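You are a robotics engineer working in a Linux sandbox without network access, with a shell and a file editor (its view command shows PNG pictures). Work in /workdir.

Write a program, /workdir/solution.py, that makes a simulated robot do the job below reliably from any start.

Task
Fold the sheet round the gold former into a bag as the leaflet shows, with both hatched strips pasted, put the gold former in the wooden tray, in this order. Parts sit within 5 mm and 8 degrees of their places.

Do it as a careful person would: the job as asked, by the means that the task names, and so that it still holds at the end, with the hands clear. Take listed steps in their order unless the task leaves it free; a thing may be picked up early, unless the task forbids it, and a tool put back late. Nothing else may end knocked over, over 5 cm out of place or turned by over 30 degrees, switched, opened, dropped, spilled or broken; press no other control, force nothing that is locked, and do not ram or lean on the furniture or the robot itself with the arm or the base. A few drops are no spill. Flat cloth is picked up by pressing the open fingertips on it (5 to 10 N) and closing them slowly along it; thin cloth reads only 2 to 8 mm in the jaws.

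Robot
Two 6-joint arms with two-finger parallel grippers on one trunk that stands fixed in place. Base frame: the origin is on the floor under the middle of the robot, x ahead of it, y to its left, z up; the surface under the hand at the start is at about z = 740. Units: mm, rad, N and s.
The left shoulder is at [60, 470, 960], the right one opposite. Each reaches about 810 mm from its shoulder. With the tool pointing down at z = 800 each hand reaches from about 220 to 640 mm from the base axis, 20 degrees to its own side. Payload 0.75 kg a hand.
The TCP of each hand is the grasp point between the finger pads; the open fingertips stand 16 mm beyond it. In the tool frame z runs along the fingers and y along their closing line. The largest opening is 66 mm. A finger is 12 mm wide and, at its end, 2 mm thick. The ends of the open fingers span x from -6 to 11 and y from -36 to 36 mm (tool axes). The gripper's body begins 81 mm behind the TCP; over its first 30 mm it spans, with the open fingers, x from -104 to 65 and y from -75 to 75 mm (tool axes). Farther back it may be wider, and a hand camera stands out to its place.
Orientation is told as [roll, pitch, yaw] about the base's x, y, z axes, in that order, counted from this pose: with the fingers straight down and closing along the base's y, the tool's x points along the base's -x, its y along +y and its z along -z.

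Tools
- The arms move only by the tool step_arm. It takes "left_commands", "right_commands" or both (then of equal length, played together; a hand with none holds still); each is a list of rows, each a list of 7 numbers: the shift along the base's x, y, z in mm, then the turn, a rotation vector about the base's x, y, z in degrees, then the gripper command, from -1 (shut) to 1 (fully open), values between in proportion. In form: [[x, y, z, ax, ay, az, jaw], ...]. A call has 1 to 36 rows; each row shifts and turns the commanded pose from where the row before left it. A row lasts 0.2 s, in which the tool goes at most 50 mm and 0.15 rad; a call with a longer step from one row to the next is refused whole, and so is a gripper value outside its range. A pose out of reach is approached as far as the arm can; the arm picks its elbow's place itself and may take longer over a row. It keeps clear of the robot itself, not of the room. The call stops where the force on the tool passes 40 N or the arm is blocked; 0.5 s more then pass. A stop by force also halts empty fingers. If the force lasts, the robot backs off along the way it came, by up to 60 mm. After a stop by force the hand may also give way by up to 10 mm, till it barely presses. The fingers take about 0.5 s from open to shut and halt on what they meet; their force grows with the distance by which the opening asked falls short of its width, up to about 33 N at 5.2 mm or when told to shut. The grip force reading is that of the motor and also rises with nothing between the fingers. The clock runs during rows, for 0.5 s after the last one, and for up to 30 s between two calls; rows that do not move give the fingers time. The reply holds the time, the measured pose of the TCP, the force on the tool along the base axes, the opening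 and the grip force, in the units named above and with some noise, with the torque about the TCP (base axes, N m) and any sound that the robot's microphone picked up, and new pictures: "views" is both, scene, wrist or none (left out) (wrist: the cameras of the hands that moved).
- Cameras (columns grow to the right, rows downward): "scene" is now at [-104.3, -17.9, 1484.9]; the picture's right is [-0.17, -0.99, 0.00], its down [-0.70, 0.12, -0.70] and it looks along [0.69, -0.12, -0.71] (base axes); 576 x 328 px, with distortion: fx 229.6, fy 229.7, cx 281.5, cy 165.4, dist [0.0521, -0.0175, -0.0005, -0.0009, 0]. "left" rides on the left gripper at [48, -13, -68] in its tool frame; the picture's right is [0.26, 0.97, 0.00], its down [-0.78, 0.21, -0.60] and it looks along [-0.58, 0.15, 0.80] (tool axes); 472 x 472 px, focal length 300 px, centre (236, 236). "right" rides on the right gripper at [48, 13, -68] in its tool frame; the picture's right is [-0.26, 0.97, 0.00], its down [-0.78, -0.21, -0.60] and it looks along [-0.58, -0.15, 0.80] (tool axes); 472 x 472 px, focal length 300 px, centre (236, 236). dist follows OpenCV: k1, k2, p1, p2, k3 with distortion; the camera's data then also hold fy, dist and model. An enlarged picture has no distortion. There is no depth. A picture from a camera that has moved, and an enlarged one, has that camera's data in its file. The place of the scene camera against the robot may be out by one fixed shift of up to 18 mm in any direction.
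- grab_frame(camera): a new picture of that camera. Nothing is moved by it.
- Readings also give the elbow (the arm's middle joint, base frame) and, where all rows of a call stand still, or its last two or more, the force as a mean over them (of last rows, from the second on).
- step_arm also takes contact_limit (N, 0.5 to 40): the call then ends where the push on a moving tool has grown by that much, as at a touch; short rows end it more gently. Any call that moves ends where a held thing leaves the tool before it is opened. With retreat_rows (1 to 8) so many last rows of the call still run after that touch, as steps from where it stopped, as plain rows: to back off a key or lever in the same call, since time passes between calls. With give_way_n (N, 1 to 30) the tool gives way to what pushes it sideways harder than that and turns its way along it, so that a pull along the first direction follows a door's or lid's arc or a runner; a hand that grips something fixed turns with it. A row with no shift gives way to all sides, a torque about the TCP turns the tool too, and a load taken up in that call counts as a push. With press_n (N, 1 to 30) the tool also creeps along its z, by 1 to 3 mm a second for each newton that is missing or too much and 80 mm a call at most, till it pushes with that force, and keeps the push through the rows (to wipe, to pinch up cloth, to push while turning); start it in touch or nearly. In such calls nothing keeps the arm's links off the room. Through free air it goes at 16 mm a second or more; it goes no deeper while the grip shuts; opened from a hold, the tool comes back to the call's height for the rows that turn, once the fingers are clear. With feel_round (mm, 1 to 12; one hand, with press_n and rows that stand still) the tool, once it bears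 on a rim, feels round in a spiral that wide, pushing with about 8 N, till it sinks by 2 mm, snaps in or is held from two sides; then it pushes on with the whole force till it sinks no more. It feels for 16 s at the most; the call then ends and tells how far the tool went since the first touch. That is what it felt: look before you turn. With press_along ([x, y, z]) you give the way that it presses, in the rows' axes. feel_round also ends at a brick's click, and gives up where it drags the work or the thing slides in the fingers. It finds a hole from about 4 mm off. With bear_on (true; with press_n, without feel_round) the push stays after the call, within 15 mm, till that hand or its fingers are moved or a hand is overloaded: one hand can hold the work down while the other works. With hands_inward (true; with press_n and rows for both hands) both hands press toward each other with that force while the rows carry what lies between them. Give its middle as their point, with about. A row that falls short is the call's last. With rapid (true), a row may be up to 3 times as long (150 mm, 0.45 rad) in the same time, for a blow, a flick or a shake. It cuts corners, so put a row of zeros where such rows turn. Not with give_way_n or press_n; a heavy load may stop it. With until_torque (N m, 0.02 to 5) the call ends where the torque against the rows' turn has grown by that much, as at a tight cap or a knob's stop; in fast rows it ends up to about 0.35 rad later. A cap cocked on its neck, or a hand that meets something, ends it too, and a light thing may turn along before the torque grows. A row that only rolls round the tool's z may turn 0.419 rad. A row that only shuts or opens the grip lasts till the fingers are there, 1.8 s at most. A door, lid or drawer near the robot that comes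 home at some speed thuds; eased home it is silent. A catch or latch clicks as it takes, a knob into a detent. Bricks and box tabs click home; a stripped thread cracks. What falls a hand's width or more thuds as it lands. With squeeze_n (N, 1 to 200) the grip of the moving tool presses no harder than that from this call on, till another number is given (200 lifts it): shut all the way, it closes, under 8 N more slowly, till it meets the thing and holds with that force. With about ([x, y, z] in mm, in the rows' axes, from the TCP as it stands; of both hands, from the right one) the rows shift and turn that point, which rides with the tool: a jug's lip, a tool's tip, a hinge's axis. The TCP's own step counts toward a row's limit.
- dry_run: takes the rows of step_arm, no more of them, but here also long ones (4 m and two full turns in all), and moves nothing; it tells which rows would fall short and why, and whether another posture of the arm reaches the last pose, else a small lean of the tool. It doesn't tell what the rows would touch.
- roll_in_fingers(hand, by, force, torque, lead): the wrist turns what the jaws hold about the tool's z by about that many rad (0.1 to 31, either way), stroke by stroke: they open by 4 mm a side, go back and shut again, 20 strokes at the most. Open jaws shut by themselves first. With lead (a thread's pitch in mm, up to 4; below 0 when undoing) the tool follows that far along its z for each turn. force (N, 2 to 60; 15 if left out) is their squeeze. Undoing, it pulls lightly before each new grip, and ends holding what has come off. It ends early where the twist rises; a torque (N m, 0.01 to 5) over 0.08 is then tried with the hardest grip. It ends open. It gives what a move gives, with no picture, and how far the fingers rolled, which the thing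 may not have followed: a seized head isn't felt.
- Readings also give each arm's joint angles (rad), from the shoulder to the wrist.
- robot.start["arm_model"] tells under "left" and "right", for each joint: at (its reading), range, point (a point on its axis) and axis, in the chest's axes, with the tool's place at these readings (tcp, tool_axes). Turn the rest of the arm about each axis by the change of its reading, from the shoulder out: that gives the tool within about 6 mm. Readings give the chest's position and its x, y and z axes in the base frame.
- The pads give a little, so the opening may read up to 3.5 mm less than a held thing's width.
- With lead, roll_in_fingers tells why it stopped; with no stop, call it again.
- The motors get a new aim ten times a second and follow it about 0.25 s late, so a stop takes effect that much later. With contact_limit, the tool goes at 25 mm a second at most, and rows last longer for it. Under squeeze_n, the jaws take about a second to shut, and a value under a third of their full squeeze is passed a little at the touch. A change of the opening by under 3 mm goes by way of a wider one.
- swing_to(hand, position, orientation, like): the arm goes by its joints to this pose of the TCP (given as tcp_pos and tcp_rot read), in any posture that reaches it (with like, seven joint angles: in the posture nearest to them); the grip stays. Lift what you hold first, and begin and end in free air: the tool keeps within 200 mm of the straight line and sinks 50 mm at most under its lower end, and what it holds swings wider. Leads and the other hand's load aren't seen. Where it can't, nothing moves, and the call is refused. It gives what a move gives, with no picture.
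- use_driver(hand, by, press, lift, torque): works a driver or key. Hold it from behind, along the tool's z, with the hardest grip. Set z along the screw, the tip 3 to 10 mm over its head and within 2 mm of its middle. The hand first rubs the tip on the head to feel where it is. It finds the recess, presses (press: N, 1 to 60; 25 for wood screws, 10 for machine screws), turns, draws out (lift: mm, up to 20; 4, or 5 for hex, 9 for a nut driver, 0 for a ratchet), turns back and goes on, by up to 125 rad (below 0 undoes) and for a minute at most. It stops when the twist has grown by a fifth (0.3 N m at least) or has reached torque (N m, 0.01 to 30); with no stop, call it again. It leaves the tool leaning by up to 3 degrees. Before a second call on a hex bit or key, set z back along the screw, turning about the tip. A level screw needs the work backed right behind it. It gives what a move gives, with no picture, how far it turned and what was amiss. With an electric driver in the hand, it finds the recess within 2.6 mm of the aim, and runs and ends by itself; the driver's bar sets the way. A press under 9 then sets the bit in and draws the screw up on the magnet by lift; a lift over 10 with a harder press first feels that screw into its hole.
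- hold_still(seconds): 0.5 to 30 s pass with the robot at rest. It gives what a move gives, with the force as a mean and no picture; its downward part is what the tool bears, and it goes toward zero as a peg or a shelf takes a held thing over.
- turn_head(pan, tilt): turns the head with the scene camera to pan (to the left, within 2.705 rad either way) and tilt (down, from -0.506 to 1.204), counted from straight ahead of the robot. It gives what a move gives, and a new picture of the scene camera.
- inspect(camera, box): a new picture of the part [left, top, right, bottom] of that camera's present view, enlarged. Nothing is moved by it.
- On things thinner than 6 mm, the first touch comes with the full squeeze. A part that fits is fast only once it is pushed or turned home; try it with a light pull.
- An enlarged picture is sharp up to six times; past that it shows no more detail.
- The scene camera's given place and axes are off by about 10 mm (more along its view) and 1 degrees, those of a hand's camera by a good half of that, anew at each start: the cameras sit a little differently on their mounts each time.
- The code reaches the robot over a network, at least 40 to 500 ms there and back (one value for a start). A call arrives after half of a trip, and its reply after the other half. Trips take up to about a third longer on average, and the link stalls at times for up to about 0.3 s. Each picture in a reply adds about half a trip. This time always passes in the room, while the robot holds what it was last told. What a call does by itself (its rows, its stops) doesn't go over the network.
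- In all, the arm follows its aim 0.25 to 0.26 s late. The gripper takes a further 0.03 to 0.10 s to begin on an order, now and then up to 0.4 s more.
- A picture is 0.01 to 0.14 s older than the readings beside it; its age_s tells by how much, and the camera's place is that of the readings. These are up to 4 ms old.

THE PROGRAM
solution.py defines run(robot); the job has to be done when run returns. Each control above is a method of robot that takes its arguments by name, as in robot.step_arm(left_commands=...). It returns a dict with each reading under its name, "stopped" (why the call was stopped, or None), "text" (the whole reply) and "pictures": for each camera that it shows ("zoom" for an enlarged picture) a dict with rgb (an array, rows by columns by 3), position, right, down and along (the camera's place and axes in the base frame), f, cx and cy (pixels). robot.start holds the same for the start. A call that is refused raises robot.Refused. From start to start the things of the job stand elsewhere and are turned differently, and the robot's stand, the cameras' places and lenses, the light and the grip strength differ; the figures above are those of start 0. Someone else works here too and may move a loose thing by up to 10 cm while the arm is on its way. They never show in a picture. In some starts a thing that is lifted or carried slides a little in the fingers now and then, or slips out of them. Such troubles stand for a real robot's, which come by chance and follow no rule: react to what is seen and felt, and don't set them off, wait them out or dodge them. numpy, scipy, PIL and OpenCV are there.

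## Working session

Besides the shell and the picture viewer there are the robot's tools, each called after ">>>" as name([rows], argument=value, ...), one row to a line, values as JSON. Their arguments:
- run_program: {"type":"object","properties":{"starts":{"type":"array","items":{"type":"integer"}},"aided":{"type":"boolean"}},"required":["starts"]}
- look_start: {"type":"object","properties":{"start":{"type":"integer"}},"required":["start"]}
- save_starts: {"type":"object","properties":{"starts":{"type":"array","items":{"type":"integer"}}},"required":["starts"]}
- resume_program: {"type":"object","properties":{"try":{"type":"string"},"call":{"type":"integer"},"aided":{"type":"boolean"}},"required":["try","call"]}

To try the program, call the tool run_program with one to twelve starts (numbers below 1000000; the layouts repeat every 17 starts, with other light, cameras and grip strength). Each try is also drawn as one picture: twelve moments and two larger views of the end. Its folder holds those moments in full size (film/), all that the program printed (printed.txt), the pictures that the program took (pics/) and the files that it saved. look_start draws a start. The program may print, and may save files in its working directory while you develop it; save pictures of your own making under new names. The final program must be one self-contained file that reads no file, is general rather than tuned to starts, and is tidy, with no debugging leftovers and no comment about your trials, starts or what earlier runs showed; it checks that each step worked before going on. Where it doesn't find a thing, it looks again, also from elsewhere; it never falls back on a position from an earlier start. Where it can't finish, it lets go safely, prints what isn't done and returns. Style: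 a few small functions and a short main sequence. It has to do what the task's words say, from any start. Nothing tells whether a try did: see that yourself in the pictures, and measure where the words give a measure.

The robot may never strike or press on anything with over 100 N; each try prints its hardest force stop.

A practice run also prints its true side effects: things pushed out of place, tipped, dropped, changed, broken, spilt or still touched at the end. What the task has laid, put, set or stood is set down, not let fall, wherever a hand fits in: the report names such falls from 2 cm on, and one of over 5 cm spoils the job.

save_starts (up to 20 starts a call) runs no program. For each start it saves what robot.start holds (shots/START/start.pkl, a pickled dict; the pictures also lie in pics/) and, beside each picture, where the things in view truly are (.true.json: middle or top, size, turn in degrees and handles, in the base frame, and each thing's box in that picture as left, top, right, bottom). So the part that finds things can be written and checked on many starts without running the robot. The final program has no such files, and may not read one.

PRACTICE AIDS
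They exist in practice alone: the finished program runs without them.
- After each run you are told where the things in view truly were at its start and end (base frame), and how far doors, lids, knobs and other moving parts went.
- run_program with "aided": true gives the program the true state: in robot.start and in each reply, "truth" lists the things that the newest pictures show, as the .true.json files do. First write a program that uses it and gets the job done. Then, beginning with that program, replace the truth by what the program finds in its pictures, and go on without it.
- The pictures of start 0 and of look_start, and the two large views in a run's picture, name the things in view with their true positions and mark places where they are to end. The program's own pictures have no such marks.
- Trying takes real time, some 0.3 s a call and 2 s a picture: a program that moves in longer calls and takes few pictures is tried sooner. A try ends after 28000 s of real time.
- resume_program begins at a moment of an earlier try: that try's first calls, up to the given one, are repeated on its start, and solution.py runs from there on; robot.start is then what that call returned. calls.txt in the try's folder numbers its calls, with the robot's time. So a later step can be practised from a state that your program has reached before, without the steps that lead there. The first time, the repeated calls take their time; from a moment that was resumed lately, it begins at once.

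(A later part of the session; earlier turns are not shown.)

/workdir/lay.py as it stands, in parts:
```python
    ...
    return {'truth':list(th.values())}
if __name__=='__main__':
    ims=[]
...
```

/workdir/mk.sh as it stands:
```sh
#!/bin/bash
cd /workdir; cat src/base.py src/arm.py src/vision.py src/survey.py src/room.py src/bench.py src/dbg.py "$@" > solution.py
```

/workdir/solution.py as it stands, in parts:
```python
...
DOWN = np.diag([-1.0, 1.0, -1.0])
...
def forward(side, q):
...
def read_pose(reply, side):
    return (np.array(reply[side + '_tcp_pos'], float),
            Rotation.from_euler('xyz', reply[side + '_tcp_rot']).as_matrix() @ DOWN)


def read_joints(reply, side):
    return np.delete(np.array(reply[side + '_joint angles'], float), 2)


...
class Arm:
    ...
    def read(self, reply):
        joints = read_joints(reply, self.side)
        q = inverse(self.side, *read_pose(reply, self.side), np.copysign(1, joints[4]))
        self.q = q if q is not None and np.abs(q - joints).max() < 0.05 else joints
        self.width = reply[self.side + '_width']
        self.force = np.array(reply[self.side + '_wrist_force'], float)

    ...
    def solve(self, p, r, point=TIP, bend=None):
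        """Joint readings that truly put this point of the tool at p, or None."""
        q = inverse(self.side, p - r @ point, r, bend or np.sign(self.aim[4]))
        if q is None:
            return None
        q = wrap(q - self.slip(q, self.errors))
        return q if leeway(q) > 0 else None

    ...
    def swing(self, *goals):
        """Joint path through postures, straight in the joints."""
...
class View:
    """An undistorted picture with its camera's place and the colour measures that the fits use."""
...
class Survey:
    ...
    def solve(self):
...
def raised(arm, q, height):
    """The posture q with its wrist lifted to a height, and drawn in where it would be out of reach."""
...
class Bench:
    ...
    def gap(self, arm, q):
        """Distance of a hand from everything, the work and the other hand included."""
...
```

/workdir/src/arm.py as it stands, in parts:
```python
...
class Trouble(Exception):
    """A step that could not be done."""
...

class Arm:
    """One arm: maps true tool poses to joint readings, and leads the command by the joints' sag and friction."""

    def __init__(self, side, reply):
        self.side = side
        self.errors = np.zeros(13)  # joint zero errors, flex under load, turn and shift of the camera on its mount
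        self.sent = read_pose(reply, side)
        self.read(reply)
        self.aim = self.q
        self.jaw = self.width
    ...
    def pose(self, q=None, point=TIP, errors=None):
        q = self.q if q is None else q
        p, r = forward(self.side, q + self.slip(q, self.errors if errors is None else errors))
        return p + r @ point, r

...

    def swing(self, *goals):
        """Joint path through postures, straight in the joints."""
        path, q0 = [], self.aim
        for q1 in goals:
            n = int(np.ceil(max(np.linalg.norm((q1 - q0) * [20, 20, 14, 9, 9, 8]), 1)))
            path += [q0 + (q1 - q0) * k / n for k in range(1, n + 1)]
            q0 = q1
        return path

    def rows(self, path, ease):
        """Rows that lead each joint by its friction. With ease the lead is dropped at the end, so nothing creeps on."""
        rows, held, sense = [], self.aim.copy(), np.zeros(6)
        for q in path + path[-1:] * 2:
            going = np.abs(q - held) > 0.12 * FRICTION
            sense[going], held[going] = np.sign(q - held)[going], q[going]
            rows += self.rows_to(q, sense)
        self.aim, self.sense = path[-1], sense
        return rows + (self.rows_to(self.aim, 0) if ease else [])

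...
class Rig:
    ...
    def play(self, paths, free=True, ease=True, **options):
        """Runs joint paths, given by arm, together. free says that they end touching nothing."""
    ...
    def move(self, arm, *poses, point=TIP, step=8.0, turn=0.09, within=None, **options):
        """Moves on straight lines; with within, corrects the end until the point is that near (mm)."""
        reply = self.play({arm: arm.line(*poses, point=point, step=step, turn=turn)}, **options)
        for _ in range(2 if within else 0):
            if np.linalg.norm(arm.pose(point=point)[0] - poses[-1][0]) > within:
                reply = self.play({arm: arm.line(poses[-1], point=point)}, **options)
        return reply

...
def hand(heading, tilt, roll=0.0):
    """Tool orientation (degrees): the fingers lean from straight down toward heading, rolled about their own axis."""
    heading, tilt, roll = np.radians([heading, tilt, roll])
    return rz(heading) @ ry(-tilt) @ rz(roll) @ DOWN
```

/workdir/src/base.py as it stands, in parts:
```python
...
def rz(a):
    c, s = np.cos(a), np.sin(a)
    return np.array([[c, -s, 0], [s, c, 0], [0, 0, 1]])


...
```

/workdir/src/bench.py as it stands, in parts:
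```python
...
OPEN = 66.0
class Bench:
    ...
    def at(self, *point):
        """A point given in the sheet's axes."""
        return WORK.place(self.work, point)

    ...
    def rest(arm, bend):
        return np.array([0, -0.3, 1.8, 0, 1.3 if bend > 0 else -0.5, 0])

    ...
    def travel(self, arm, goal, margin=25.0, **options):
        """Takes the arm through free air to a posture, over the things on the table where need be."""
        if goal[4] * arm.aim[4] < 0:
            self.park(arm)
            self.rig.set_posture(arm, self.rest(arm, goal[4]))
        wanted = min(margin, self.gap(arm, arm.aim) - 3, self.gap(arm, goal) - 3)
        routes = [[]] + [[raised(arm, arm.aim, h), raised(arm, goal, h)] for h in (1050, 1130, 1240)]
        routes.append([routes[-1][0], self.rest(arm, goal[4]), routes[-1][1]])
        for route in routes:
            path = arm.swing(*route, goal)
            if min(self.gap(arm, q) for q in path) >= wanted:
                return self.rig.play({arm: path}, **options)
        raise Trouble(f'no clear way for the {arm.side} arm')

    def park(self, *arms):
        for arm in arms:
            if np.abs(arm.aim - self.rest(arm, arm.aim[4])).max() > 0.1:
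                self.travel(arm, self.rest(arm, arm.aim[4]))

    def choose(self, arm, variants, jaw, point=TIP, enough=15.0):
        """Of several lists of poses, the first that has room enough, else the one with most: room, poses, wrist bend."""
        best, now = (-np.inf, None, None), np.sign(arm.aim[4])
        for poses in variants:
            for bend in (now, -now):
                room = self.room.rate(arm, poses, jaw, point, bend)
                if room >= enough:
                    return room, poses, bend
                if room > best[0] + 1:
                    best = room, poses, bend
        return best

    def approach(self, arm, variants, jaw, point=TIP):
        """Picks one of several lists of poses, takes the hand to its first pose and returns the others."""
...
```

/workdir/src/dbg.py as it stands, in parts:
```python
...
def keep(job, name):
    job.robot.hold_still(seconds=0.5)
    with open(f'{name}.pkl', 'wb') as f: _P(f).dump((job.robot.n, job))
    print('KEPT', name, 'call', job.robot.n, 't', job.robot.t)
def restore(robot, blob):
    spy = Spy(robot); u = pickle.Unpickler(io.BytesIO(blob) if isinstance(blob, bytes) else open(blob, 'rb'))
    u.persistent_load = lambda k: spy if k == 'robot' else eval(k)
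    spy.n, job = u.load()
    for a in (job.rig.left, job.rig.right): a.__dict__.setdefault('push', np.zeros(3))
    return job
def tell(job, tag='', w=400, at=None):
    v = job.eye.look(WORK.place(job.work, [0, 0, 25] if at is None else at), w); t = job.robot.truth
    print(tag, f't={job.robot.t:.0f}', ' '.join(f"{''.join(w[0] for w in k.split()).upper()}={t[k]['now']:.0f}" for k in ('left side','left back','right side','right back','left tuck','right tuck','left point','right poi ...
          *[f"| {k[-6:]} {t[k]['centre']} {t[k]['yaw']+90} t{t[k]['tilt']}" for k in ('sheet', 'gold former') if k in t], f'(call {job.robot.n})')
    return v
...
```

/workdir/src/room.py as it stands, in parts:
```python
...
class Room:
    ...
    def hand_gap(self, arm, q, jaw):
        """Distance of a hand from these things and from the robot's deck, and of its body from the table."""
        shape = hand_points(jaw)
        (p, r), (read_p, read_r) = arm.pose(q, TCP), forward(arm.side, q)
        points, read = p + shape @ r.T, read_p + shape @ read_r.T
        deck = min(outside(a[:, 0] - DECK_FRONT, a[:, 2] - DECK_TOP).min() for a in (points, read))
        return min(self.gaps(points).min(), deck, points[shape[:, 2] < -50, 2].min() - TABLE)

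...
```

View /workdir/pics/m1.png

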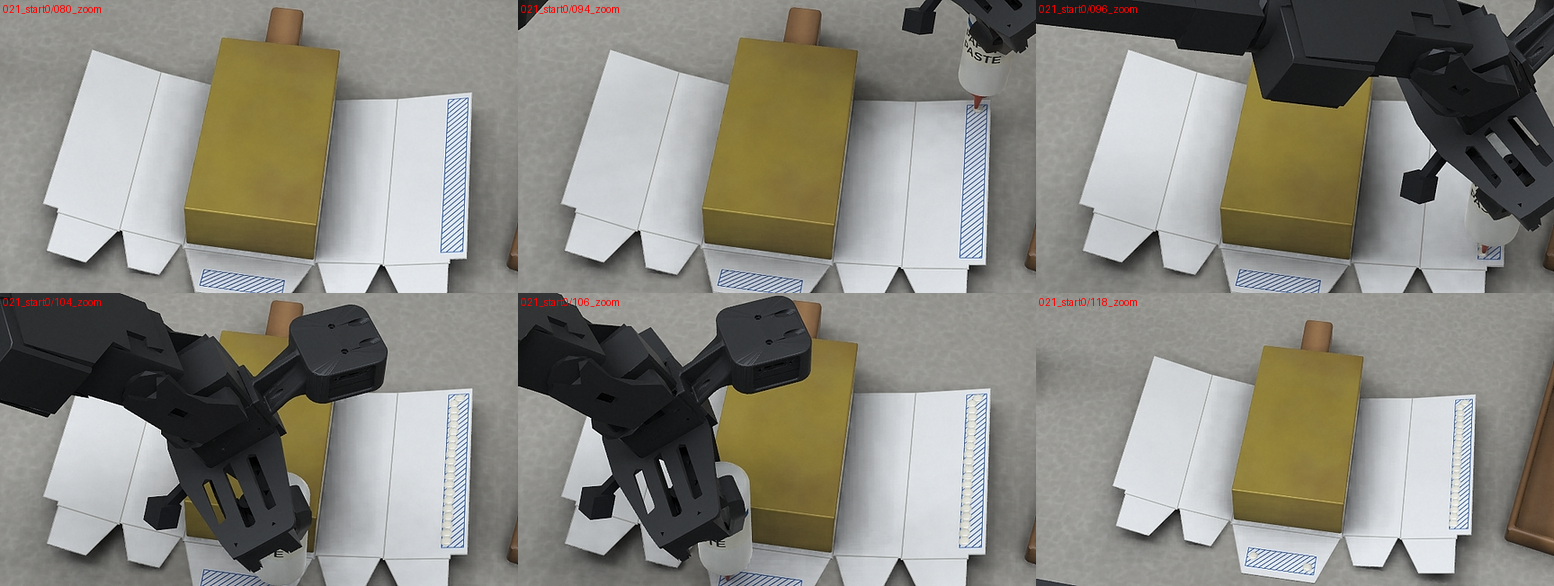

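```bash
cd /workdir && cat >> exp/e10.py <<'EOF'
WING = {1: ((176, 70, 42), (168, 12, 42), (147, 12, 42), (141, 38, 42), (120, 68, 48), (90, 84, 55), (55, 86, 60), (33, 74, 62), (27, 58, 62)),
        -1: ((176, 70, 42), (168, 12, 42), (148, 12, 42), (142, 38, 42), (121, 68, 48), (88, 88, 55), (50, 96, 60), (15, 82, 62), (0, 59, 62))}
def wing(s, arm, sign, u=0, force=5):
    ps = s.approach(arm, [[(s.at(u, sign * v, z), s.hand(-90 * sign, t)) for v, z, t in WING[sign]]], OPEN)
    s.move(arm, *ps[:2], step=6); s.move(arm, *ps[2:5], step=6, free=False); tell(s, 'half')
    s.move(arm, *ps[5:], step=6, free=False); arm.push = -force * Z; s.move(arm, ps[-1], free=False, ease=False); print(arm.pose()[0] - ps[-1][0], arm.force); tell(s, 'wing')
def lift(s, arm, d=(0, 0, 25)):
    arm.push = 0 * Z; p, r = arm.pose(); s.move(arm, (p + rz(s.work[YAW]) @ d, r))
def tuck(s, arm, sign):
    P = ((-100, 85, 70), (-100, 66, 22), (-96, 45, 22), (-88, 36, 22), (-81, 34, 22))
    ps = s.approach(arm, [[(s.at(u, sign * v, z), s.hand(-h * sign, 52)) for u, v, z in P] for h in (55, 60, 65)], 0)
    s.move(arm, ps[0]); s.move(arm, *ps[1:], step=4, free=False); print(arm.pose()[0] - ps[-1][0]); tell(s, 'tuck in')
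    s.move(arm, *ps[-2::-1], free=False); s.move(arm, (ps[0][0] + 60 * Z, ps[0][1])); s.park(arm); tell(s, 'tuck out')
EOF
cat > exp/r.py <<'EOF'
def run(robot):
    j = restore(robot, '/workdir/runs/021_start0/pasted.pkl'); L = j.left; R = j.right
    wing(j, L, 1); wing(j, R, -1); keep(j, 'seam'); j.robot.hold_still(seconds=2)
    lift(j, R); tell(j, 'right up'); lift(j, L); j.park(L, R); tell(j, 'both up'); keep(j, 'tube')
    tuck(j, L, 1); tuck(j, R, -1); keep(j, 'tucks')
    ps = j.approach(L, [[(j.at(u, 0, z), j.hand(0, 28)) for u, z in ((-100, 100), (-100, 58), (-100, 42), (-92, 33), (-82, 32))]], 32)
    for p in ps: j.move(L, p, step=4, free=False); tell(j, 'points')
    lift(j, L, (-25, 0, 10)); lift(j, L, (0, 0, 60)); j.park(L); tell(j, 'free')
EOF
./mk.sh exp/e10.py exp/r.py
```

```text
(no output)
```

>>> resume_program(try="021_start0", call=87, aided=true)

```text
start 0: the program crashed; ended at 299 s after 0 calls; force stops 0; side effects: none; picture: runs/022_start0/film.png
truly, at the start (base frame, mm): white scored sheet middle [352.0, 237.0, 740.0], turned -88.0 degrees; gold former middle [386.0, 238.0, 765.0], turned -88.0 degrees; tray top [466.0, -188.0, 745.0], turned -100.0 degrees; white scored sheet right point flap middle [262.0, 106.0, 759.0], turned to -0.0 degrees (shut 90.0, open 0.0); white scored sheet right back flap middle [358.0, 108.0, 760.0], turned to 6.4 degrees (shut 90.0, open 0.0); paste bottle middle [430.0, 430.0, 821.0], turned -90.0 degrees; white scored sheet right tuck flap middle [263.0, 158.0, 746.0], turned to -0.0 degrees (shut 90.0, open 0.0); white scored sheet right side flap middle [357.0, 162.0, 746.0], turned to 11.4 degrees (shut 90.0, open 0.0); white scored sheet left back flap middle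 [348.0, 365.0, 760.0], turned to 6.4 degrees (shut 90.0, open 0.0); white scored sheet left point flap middle [251.0, 359.0, 759.0], turned to -0.0 degrees (shut 90.0, open 0.0); white scored sheet left side flap middle [351.0, 311.0, 745.0], turned to 11.4 degrees (shut 90.0, open 0.0); white scored sheet left tuck flap middle [257.0, 307.0, 745.0], turned to -0.0 degrees (shut 90.0, open 0.0); white scored sheet bottom flap middle [250.0, 233.0, 748.0], turned to 19.9 degrees (shut 90.0, open 0.0); wooden tray middle [466.0, -188.0, 750.0], turned -100.0 degrees
truly, at the end (base frame, mm): white scored sheet middle [392.0, 104.0, 740.0], turned -88.0 degrees; gold former middle [425.0, 105.0, 765.0], turned -88.0 degrees; tray top [466.0, -188.0, 745.0], turned -100.0 degrees; paste bottle middle [432.0, 429.0, 821.0], turned -89.0 degrees; white scored sheet left back flap middle [388.0, 232.0, 760.0], turned to 6.4 degrees (shut 90.0, open 0.0); white scored sheet left point flap middle [291.0, 227.0, 759.0], turned to -0.0 degrees (shut 90.0, open 0.0)
truly, parts that move: white scored sheet right point flap turns from 90 (shut) to 0 (open) degrees: -0 at the start, -0 to -0 on the way, -0 at the end; white scored sheet right back flap turns from 90 (shut) to 0 (open) degrees: 6.4 at the start, 4.5 to 6.4 on the way, 4.8 at the end; white scored sheet right tuck flap turns from 90 (shut) to 0 (open) degrees: -0 at the start, -0 to -0 on the way, -0 at the end; white scored sheet right side flap turns from 90 (shut) to 0 (open) degrees: 11.4 at the start, 7.2 to 11.8 on the way, 10.7 at the end; white scored sheet left back flap turns from 90 (shut) to 0 (open) degrees: 6.4 at the start, 6.4 to 6.4 on the way, 6.4 at the end; white scored sheet left point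 flap turns from 90 (shut) to 0 (open) degrees: -0 at the start, -0 to -0 on the way, -0 at the end; white scored sheet left side flap turns from 90 (shut) to 0 (open) degrees: 11.4 at the start, 11.4 to 11.7 on the way, 11.7 at the end; white scored sheet left tuck flap turns from 90 (shut) to 0 (open) degrees: -0 at the start, -0 to -0 on the way, -0 at the end
Traceback (most recent call last):
  File "solution.py", line 1034, in run
    wing(j, L, 1); wing(j, R, -1); keep(j, 'seam'); j.robot.hold_still(seconds=2)
    ~~~~^^^^^^^^^
  File "solution.py", line 1022, in wing
    ps = s.approach(arm, [[(s.at(u, sign * v, z), s.hand(-90 * sign, t)) for v, z, t in WING[sign]]], OPEN)
  File "solution.py", line 881, in approach
    self.travel(arm, arm.solve(*poses[0], point, bend))
    ~~~~~~~~~~~^^^^^^^^^^^^^^^^^^^^^^^^^^^^^^^^^^^^^^^^
  File "solution.py", line 856, in travel
    raise Trouble(f'no clear way for the {arm.side} arm')
<run_path>.Trouble: no clear way for the left arm
```

```bash
cd /workdir && cat > off.py <<'EOF'
import re,sys,time,json
exec(open('solution.py').read())
class Fake:
    """kinematic stand-in: every move ends exactly at its aim"""
    start={}; Refused=Exception; job=None
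    def reply(s,**k):
        r={'stopped':None,'time':0}
        for a in (s.job.left,s.job.right):
            q=np.delete(k['like'],2) if k.get('hand')==a.side else a.aim; p,R=forward(a.side,q); h=a.side
            r.update({h+'_tcp_pos':p,h+'_tcp_rot':Rotation.from_matrix(R@DOWN).as_euler('xyz'),h+'_joint angles':np.insert(q,2,0),h+'_width':a.jaw,h+'_wrist_force':[0,0,0]})
        return r
    step_arm=swing_to=hold_still=reply
_restore=restore
def restore(robot,p):
    Fake.job=_restore(robot,p); return Fake.job
def load(p):
    p=p.replace('.png',''); d=json.load(open(p+'.json')); d['rgb']=cv2.imread(p+'.png')[...,::-1].copy(); return View(d)
if __name__=='__main__' and sys.argv[0]=='off.py':
    tell=keep=lambda *a,**k:None
    _p=print; print=lambda *a,**k:None
    run(Fake()); _p('ok')
EOF
cat > t.py <<'EOF'
exec(open('off.py').read())
j=restore(Fake(),'runs/021_start0/pasted.pkl'); L=j.left
g=L.solve(j.at(0,176,70),j.hand(-90,42)); print(np.degrees(g),j.gap(L,g),j.gap(L,L.aim))
for h in (1050,1130,1240): print(np.array([j.gap(L,q) for q in L.swing(raised(L,L.aim,h),raised(L,g,h),g)])[-14:])
EOF
python t.py
```

```text
[   8.9   19.5  127.7   63.8   44.7 -134.9] 6.209126030314813 193.5665521032207
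[92.9 85.1 77.6 70.7 64.4 58.1 52.2 47.  42.7 33.3 27.3 11.6  1.2  6.2]
[140.8 135.7 131.  126.8 123.  119.7  96.5  74.9  56.   42.   31.3  19.2  -1.    6.2]
[209.8 207.  182.1 151.6 124.7 106.9 100.8  87.9  63.5  44.1  33.6  18.1  -1.8   6.2]
```

```bash
cd /workdir && python - <<'EOF'
s=open('src/bench.py').read()
a=s.index("        wanted = min(margin"); b=s.index("    def park(")
s=s[:a]+'''        wanted = min(margin, self.gap(arm, arm.aim) - 3, self.gap(arm, goal) - 3)
        out, down = self.way_up(arm, arm.aim, margin), self.way_up(arm, goal, margin)[::-1]
        routes = [[]] + [[raised(arm, out[-1], h), raised(arm, down[0], h)] for h in (1050, 1130, 1240)]
        routes.append([routes[-1][0], self.rest(arm, goal[4]), routes[-1][1]])
        for route in routes:
            path = arm.swing(*out[1:], *route, *down)
            if min(self.gap(arm, q) for q in path) >= wanted:
                return self.rig.play({arm: path}, **options)
        raise Trouble(f'no clear way for the {arm.side} arm')

    def way_up(self, arm, q, margin):
        """Postures that take the hand up from q, edging away from what is near, until it is in the clear."""
        way, (p, r) = [q], arm.pose(q)
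        steps = [20 * Z] + [20 * Z + rz(a)[:, 0] * 8 for a in np.radians([0, 90, 180, 270])]
        while len(way) < 10 and self.gap(arm, way[-1]) < margin + 15:
            options = [(arm.solve(p + d, r, bend=np.sign(q[4])), d) for d in steps]
            options = [(o, d) for o, d in options if o is not None and np.abs(o - way[-1]).max() < 1]
            if not options:
                break
            higher, step = max(options, key=lambda o: min(self.room.hand_gap(arm, o[0], OPEN), 15))
            way.append(higher)
            p = p + step
        return way

'''+s[b:]
s=s.replace("""            path = arm.swing(*out[1:], *route, *down)
            if min(self.gap(arm, q) for q in path) >= wanted:
                return self.rig.play({arm: path}, **options)""","""            if min(self.gap(arm, q) for q in swing(out[-1], *route, down[0])) >= wanted:
                return self.rig.play({arm: swing(*out, *route, *down)}, **options)""")
s=s.replace("""        wanted = min(margin, self.gap(arm, arm.aim) - 3, self.gap(arm, goal) - 3)
        out, down = self.way_up(arm, arm.aim, margin), self.way_up(arm, goal, margin)[::-1]
""","""        out, down = self.way_up(arm, arm.aim, margin), self.way_up(arm, goal, margin)[::-1]
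        wanted = min(margin, self.gap(arm, out[-1]) - 3, self.gap(arm, down[0]) - 3)
""")
open('src/bench.py','w').write(s)
s=open('src/arm.py').read()
a=s.index("    def swing(self"); b=s.index("    def rows(self")
s=s[:a]+s[b:]
s=s.replace("class Arm:\n",'''def swing(*postures):
    """Joint path through postures, straight in the joints."""
    path = []
    for q0, q1 in zip(postures, postures[1:]):
        n = int(np.ceil(max(np.linalg.norm((q1 - q0) * [20, 20, 14, 9, 9, 8]), 1)))
        path += [q0 + (q1 - q0) * k / n for k in range(1, n + 1)]
    return path


class Arm:
''')
open('src/arm.py','w').write(s)
EOF
./mk.sh exp/e10.py exp/r.py; python off.py
```

```text
Traceback (most recent call last):
  File "/workdir/off.py", line 21, in <module>
    run(Fake()); _p('ok')
    ~~~^^^^^^^^
  File "<string>", line 1048, in run
  File "<string>", line 1036, in wing
  File "<string>", line 893, in approach
Trouble: no room for the right hand
```

```bash
cd /workdir && ls -la . src exp runs && wc -l src/*.py
```

```text
.:
total 328
drwxr-xr-x  8 agent agent   4096 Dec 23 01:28 .
drwxr-xr-x 22 root  root    4096 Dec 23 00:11 ..
-rw-r--r--  1 agent agent   1090 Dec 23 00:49 cal1.py
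-rw-r--r--  1 agent agent   2617 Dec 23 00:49 cal2.py
-rw-r--r--  1 agent agent   1640 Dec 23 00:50 cal3.py
-rw-r--r--  1 agent agent 191068 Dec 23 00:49 calfit.pkl
drwxr-xr-x  2 agent agent   4096 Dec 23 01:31 exp
-rw-r--r--  1 agent agent   1408 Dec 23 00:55 fr.py
-rw-r--r--  1 agent agent    974 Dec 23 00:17 geo.py
-rw-r--r--  1 agent agent   2547 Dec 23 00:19 geo2.py
-rw-r--r--  1 agent agent   1568 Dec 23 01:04 lay.py
-rwxr-xr-x  1 agent agent    135 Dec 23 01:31 mk.sh
-rw-r--r--  1 agent agent    609 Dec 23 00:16 mont.py
-rw-r--r--  1 agent agent    983 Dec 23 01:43 off.py
drwxr-xr-x  2 agent agent   4096 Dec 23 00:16 pics
drwxr-xr-x 25 agent agent   4096 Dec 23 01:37 runs
drwxr-xr-x 19 agent agent   4096 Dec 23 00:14 shots
-rw-r--r--  1 agent agent    660 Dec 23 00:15 show.py
-rw-r--r--  1 agent agent  53184 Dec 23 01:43 solution.py
drwxr-xr-x  2 agent agent   4096 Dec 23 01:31 src
drwxr-xr-x  3 agent agent   4096 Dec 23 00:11 start0
-rw-r--r--  1 agent agent    289 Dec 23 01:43 t.py

exp:
total 56
drwxr-xr-x 2 agent agent 4096 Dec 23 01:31 .
drwxr-xr-x 8 agent agent 4096 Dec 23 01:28 ..
-rw-r--r-- 1 agent agent  794 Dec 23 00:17 e1.py
-rw-r--r-- 1 agent agent 2757 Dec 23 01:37 e10.py
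-rw-r--r-- 1 agent agent  810 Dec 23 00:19 e2.py
-rw-r--r-- 1 agent agent  747 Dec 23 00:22 e3.py
-rw-r--r-- 1 agent agent 1812 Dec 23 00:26 e4.py
-rw-r--r-- 1 agent agent 1018 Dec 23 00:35 e5.py
-rw-r--r-- 1 agent agent 1460 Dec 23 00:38 e6.py
-rw-r--r-- 1 agent agent 1321 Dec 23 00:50 e7.py
-rw-r--r-- 1 agent agent 1500 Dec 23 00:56 e8.py
-rw-r--r-- 1 agent agent 4882 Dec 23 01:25 e9.py
-rw-r--r-- 1 agent agent  621 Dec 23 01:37 r.py

runs:
total 100
drwxr-xr-x 25 agent agent 4096 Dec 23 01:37 .
drwxr-xr-x  8 agent agent 4096 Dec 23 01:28 ..
drwxr-xr-x  4 agent agent 4096 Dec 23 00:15 002_start0
drwxr-xr-x  4 agent agent 4096 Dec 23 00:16 003_start0
drwxr-xr-x  4 agent agent 4096 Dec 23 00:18 004_start4
drwxr-xr-x  4 agent agent 4096 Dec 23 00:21 005_start4
drwxr-xr-x  4 agent agent 4096 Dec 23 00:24 006_start4
drwxr-xr-x  4 agent agent 4096 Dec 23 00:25 007_start4
drwxr-xr-x  4 agent agent 4096 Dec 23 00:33 008_start4
drwxr-xr-x  4 agent agent 4096 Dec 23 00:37 009_start4
drwxr-xr-x  4 agent agent 4096 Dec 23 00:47 010_start5
drwxr-xr-x  4 agent agent 4096 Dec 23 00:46 010_start8
drwxr-xr-x  4 agent agent 4096 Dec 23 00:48 010_start9
drwxr-xr-x  4 agent agent 4096 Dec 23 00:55 011_start5
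drwxr-xr-x  4 agent agent 4096 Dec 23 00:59 012_start8
drwxr-xr-x  4 agent agent 4096 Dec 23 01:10 013_start0
drwxr-xr-x  4 agent agent 4096 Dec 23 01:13 014_start0
drwxr-xr-x  3 agent agent 4096 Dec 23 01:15 015_start0
drwxr-xr-x  4 agent agent 4096 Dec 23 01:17 016_start0
drwxr-xr-x  4 agent agent 4096 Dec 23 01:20 017_start0
drwxr-xr-x  4 agent agent 4096 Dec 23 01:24 018_start0
drwxr-xr-x  4 agent agent 4096 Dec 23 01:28 019_start0
drwxr-xr-x  3 agent agent 4096 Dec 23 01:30 020_start0
drwxr-xr-x  4 agent agent 4096 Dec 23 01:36 021_start0
drwxr-xr-x  3 agent agent 4096 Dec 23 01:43 022_start0

src:
total 68
drwxr-xr-x 2 agent agent  4096 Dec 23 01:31 .
drwxr-xr-x 8 agent agent  4096 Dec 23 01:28 ..
-rw-r--r-- 1 agent agent  9744 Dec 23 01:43 arm.py
-rw-r--r-- 1 agent agent  2575 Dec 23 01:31 base.py
-rw-r--r-- 1 agent agent  7939 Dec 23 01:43 bench.py
-rw-r--r-- 1 agent agent  4078 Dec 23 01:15 dbg.py
-rw-r--r-- 1 agent agent  4026 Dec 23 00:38 explib.py
-rw-r--r-- 1 agent agent  3297 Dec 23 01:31 room.py
-rw-r--r-- 1 agent agent  6327 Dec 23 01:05 survey.py
-rw-r--r-- 1 agent agent 15846 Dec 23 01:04 vision.py
  204 src/arm.py
   83 src/base.py
  161 src/bench.py
   56 src/dbg.py
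   70 src/explib.py
   67 src/room.py
  130 src/survey.py
  314 src/vision.py
 1085 total
```

```bash
cd /workdir && cat src/base.py src/arm.py
```

```text
from functools import partial

import cv2
import numpy as np
from scipy.spatial.distance import cdist
from scipy.spatial.transform import Rotation

TABLE = 740.0
SHOULDER = {'left': np.array([60.0, 470.0, 960.0]), 'right': np.array([60.0, -470.0, 960.0])}
SENSE = {'left': -1.0, 'right': 1.0}
UPPER, UPPER_BEND, FORE, HAND = 305.9, 0.196, 300.0, 200.0
LIMITS = np.array([[-3.054, 3.054], [-1.815, 1.221], [0.035, 3.106], [-3.054, 3.054], [-1.832, 2.199], [-3.054, 3.054]])
DOWN = np.diag([-1.0, 1.0, -1.0])
FLANGE = np.array([[0.0, 0, 1], [0, 1, 0], [-1, 0, 0]])
Z = np.array([0.0, 0.0, 1.0])


def rot(v):
    return Rotation.from_rotvec(v).as_matrix()


def rotvec(m):
    return Rotation.from_matrix(m).as_rotvec()


def rx(a):
    c, s = np.cos(a), np.sin(a)
    return np.array([[1, 0, 0], [0, c, -s], [0, s, c]])


def ry(a):
    c, s = np.cos(a), np.sin(a)
    return np.array([[c, 0, s], [0, 1, 0], [-s, 0, c]])


def rz(a):
    c, s = np.cos(a), np.sin(a)
    return np.array([[c, -s, 0], [s, c, 0], [0, 0, 1]])


def unit(v):
    v = np.asarray(v, float)
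    return v / np.linalg.norm(v)


def wrap(a):
    return (a + np.pi) % (2 * np.pi) - np.pi


def forward(side, q):
    s = SENSE[side]
    r = rz(s * q[0])
    elbow = SHOULDER[side] + r @ ry(q[1] + UPPER_BEND) @ [0, 0, UPPER]
    r = r @ ry(q[1] + q[2] - np.pi / 2)
    wrist = elbow + r[:, 0] * FORE
    r = r @ rx(s * q[3]) @ ry(q[4]) @ rx(s * q[5]) @ FLANGE
    return wrist + HAND * r[:, 2], r


def inverse(side, p, r, bend=1.0):
    """Joint angles for a tool pose, with the wrist bent one way (1) or the other (-1); None if it is too far."""
    s = SENSE[side]
    w = p - HAND * r[:, 2] - SHOULDER[side]
    d = np.linalg.norm(w)
    if d > UPPER + FORE - 1:
        return None
    az = np.arctan2(w[1], w[0])
    rise = np.arcsin(w[2] / d)
    lean = np.pi / 2 - rise - np.arccos((UPPER ** 2 + d * d - FORE ** 2) / (2 * UPPER * d))
    dip = np.arccos((FORE ** 2 + d * d - UPPER ** 2) / (2 * FORE * d)) - rise
    m = (rz(az) @ ry(dip)).T @ r @ FLANGE.T
    return np.array([s * az, lean - UPPER_BEND, dip + np.pi / 2 - lean + UPPER_BEND,
                     s * np.arctan2(bend * m[1, 0], -bend * m[2, 0]), bend * np.arccos(np.clip(m[0, 0], -1, 1)),
                     s * np.arctan2(bend * m[0, 1], bend * m[0, 2])])


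def read_pose(reply, side):
    return (np.array(reply[side + '_tcp_pos'], float),
            Rotation.from_euler('xyz', reply[side + '_tcp_rot']).as_matrix() @ DOWN)


def read_joints(reply, side):
    return np.delete(np.array(reply[side + '_joint angles'], float), 2)


# ---------------------------------------------------------------- the arms

TCP, TIP = np.zeros(3), np.array([0.0, 0.0, 16.0])
SAG = np.array([0, 3.4, 2.0, 11, 4, 0]) * 1e-3
FRICTION = np.array([3.0, 10.0, 7.5, 3.0, 4.2, 4.2]) * 1e-3
LOAD_FRICTION = np.array([0, 1.45, 0, 0, 0, 0]) * 1e-3
SOFTNESS = np.array([4, 3.85, 4, 11, 12, 40]) * 1e-3


class Trouble(Exception):
    """A step that could not be done."""


def joint_axes(side, q):
    s, shoulder = SENSE[side], SHOULDER[side]
    r = rz(s * q[0])
    across = r[:, 1]
    elbow = shoulder + r @ ry(q[1] + UPPER_BEND) @ [0, 0, UPPER]
    r = r @ ry(q[1] + q[2] - np.pi / 2) @ rx(s * q[3])
    wrist, along = elbow + r[:, 0] * FORE, r @ ry(q[4])[:, 0]
    return (np.array([shoulder, shoulder, elbow, wrist, wrist, wrist + HAND * along]),
            np.array([s * Z, across, across, s * r[:, 0], r[:, 1], s * along]))


def gravity(side, q):
    """The torque (N m) that the arm's own weight puts on each joint."""
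    at, axes = joint_axes(side, q)
    torque = np.zeros(6)
    for joint, mass, share in ((1, 0.79, 0.7), (2, 0.73, 0.63), (4, 0.72, 0.48)):
        middle = at[joint] + share * (at[joint + 1] - at[joint])
        lever = middle - at[:joint + 1]
        torque[:joint + 1] += mass * 9.81e-3 * (lever[:, 0] * axes[:joint + 1, 1] - lever[:, 1] * axes[:joint + 1, 0])
    return torque


def leeway(q):
    """How far (rad) a posture is from the joints' ends, from a straight elbow and from a straight wrist."""
    return min((q - LIMITS[:, 0]).min(), (LIMITS[:, 1] - q).min(), q[2] - 0.36, abs(q[4]) - 0.14) - 0.03


def swing(*postures):
    """Joint path through postures, straight in the joints."""
    path = []
    for q0, q1 in zip(postures, postures[1:]):
        n = int(np.ceil(max(np.linalg.norm((q1 - q0) * [20, 20, 14, 9, 9, 8]), 1)))
        path += [q0 + (q1 - q0) * k / n for k in range(1, n + 1)]
    return path


class Arm:
    """One arm: maps true tool poses to joint readings, and leads the command by the joints' sag and friction."""

    def __init__(self, side, reply):
        self.side = side
        self.errors = np.zeros(13)  # joint zero errors, flex under load, turn and shift of the camera on its mount
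        self.sent = read_pose(reply, side)
        self.read(reply)
        self.aim = self.q
        self.jaw = self.width
        self.push = np.zeros(3)  # the force (N) that the fingertips are to put on what they touch
        view, (p, r) = View(reply['pictures'][side]), self.sent
        self.mount = (view.pos - p) @ r, r.T @ view.axes
        self.sense = np.zeros(6)  # the way that each joint last went
        self.lag = np.zeros(12)  # bias and extra friction of the joints, learned as the arm moves
        self.doubt = np.diag(np.r_[[0.003] * 6, 0.25 * FRICTION] ** 2)

    def read(self, reply):
        joints = read_joints(reply, self.side)
        q = inverse(self.side, *read_pose(reply, self.side), np.copysign(1, joints[4]))
        self.q = q if q is not None and np.abs(q - joints).max() < 0.05 else joints
        self.width = reply[self.side + '_width']
        self.force = np.array(reply[self.side + '_wrist_force'], float)

    def slip(self, q, errors):
        return errors[:6] + errors[6] * gravity(self.side, q)

    def pose(self, q=None, point=TIP, errors=None):
        q = self.q if q is None else q
        p, r = forward(self.side, q + self.slip(q, self.errors if errors is None else errors))
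        return p + r @ point, r

    def camera(self, q, errors):
        """Place and axes of the hand camera; without joint readings, in the tool's axes."""
        p, r = (TCP, np.eye(3)) if q is None else self.pose(q, TCP, errors)
        return p + r @ (self.mount[0] + errors[10:]), r @ rot(errors[7:10]) @ self.mount[1]

    def bearing(self, place):
        d = place[:2] - SHOULDER[self.side][:2]
        return np.degrees(np.arctan2(d[1], d[0]))

    def solve(self, p, r, point=TIP, bend=None):
        """Joint readings that truly put this point of the tool at p, or None."""
        q = inverse(self.side, p - r @ point, r, bend or np.sign(self.aim[4]))
        if q is None:
            return None
        q = wrap(q - self.slip(q, self.errors))
        return q if leeway(q) > 0 else None

    def line(self, *poses, point=TIP, step=8.0, turn=0.09):
        """Joint path through (place, orientation) pairs on straight lines."""
        path, (p0, r0) = [], self.pose(self.aim, point)
        for p1, r1 in poses:
            spin = rotvec(r1 @ r0.T)
            n = int(np.ceil(max(np.linalg.norm(p1 - p0) / step, np.linalg.norm(spin) / turn, 1)))
            path += [self.solve(p0 + (p1 - p0) * k / n, rot(spin * k / n) @ r0, point) for k in range(1, n + 1)]
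            p0, r0 = p1, r1
        if any(q is None for q in path) or np.abs(np.diff([self.aim] + path, axis=0)).max() > 1.0:
            raise Trouble(f'the {self.side} arm does not reach {np.round(p0)}')
        return path

    def rows(self, path, ease):
        """Rows that lead each joint by its friction. With ease the lead is dropped at the end, so nothing creeps on."""
        rows, held, sense = [], self.aim.copy(), np.zeros(6)
        for q in path + path[-1:] * 2:
            going = np.abs(q - held) > 0.12 * FRICTION
            sense[going], held[going] = np.sign(q - held)[going], q[going]
            rows += self.rows_to(q, sense)
        self.aim, self.sense = path[-1], sense
        return rows + (self.rows_to(self.aim, 0) if ease else [])

    def rows_to(self, q, sense):
        load, (at, axes) = gravity(self.side, q), joint_axes(self.side, q)
        lead = sense * (FRICTION + LOAD_FRICTION * np.abs(load) + self.lag[6:]) - SAG * load - self.lag[:6]
        p, r = forward(self.side, q + lead + SOFTNESS * (np.cross(axes, at[5] - at) @ self.push) / 1000)
        shift, spin = p - self.sent[0], rotvec(r @ self.sent[1].T)
        n = int(max(np.linalg.norm(shift) / 49, np.linalg.norm(spin) / 0.147)) + 1
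        self.sent = p, r
        return [[*(shift / n).tolist(), *np.degrees(spin / n).tolist(), self.jaw_command()]] * n

    def jaw_command(self):
        return float(np.clip(self.jaw / 33 - 1, -1, 1))

    def learn(self, before):
        """Kalman update of the lag model from where a free move came to rest."""
        travel = np.abs(self.q - before)
        moved = (self.sense != 0) & (travel > 0.003)
        h = np.hstack([np.eye(6), -np.diag(self.sense)])[moved]
        fresh = 0.35 + min(1.0, 2 * travel.max())
        self.doubt += np.diag((fresh * np.r_[[0.0015] * 6, 0.05 * FRICTION]) ** 2)
        gain = self.doubt @ h.T @ np.linalg.inv(h @ self.doubt @ h.T + 0.001 ** 2 * np.eye(len(h)))
        self.lag += gain @ np.clip(self.q - self.aim, -0.01, 0.01)[moved]
        self.lag = np.clip(self.lag, np.r_[[-0.015] * 6, -0.5 * FRICTION], np.r_[[0.015] * 6, FRICTION])
        self.doubt -= gain @ h @ self.doubt


class Rig:
    """Both arms and the calls that move them."""

    def __init__(self, robot):
        self.robot = robot
        self.left, self.right = Arm('left', robot.start), Arm('right', robot.start)

    def set_posture(self, arm, q):
        """Lets the robot take a posture by its joints; the commanded pose is then known exactly."""
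        p, r = forward(arm.side, q)
        arm.read(self.robot.swing_to(hand=arm.side, position=p.tolist(), like=np.insert(q, 2, 0).tolist(),
                                     orientation=Rotation.from_matrix(r @ DOWN).as_euler('xyz').tolist()))
        arm.sent, arm.aim = (p, r), arm.q

    def play(self, paths, free=True, ease=True, **options):
        """Runs joint paths, given by arm, together. free says that they end touching nothing."""
        before = {arm: arm.q for arm in paths}
        rows = {arm: arm.rows(path, ease) for arm, path in paths.items()}
        count = max(map(len, rows.values()))
        for r in rows.values():
            r += [[0.0] * 6 + r[-1][6:]] * (count - len(r))
        for part in np.array_split(np.arange(count), (count + 35) // 36):
            commands = {arm.side + '_commands': [r[k] for k in part] for arm, r in rows.items()}
            reply = self.robot.step_arm(**commands, **options)
            self.left.read(reply)
            self.right.read(reply)
            if reply['stopped']:
                for arm in paths:
                    arm.sent, arm.aim = read_pose(reply, arm.side), arm.q
                raise Trouble(reply['stopped'])
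        for arm in paths:
            if np.abs(arm.q - arm.aim).max() > 0.2:
                self.set_posture(arm, arm.q)
                raise Trouble(f'the {arm.side} arm left its path')
            if free:
                arm.learn(before[arm])
                arm.aim = arm.q
        return reply

    def move(self, arm, *poses, point=TIP, step=8.0, turn=0.09, within=None, **options):
        """Moves on straight lines; with within, corrects the end until the point is that near (mm)."""
        reply = self.play({arm: arm.line(*poses, point=point, step=step, turn=turn)}, **options)
        for _ in range(2 if within else 0):
            if np.linalg.norm(arm.pose(point=point)[0] - poses[-1][0]) > within:
                reply = self.play({arm: arm.line(poses[-1], point=point)}, **options)
        return reply

    def grip(self, arm, opening, **options):
        arm.jaw = opening
        arm.read(self.robot.step_arm(**{arm.side + '_commands': [[0.0] * 6 + [arm.jaw_command()]] * 5}, **options))
        return arm.width


def hand(heading, tilt, roll=0.0):
    """Tool orientation (degrees): the fingers lean from straight down toward heading, rolled about their own axis."""
    heading, tilt, roll = np.radians([heading, tilt, roll])
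    return rz(heading) @ ry(-tilt) @ rz(roll) @ DOWN
```

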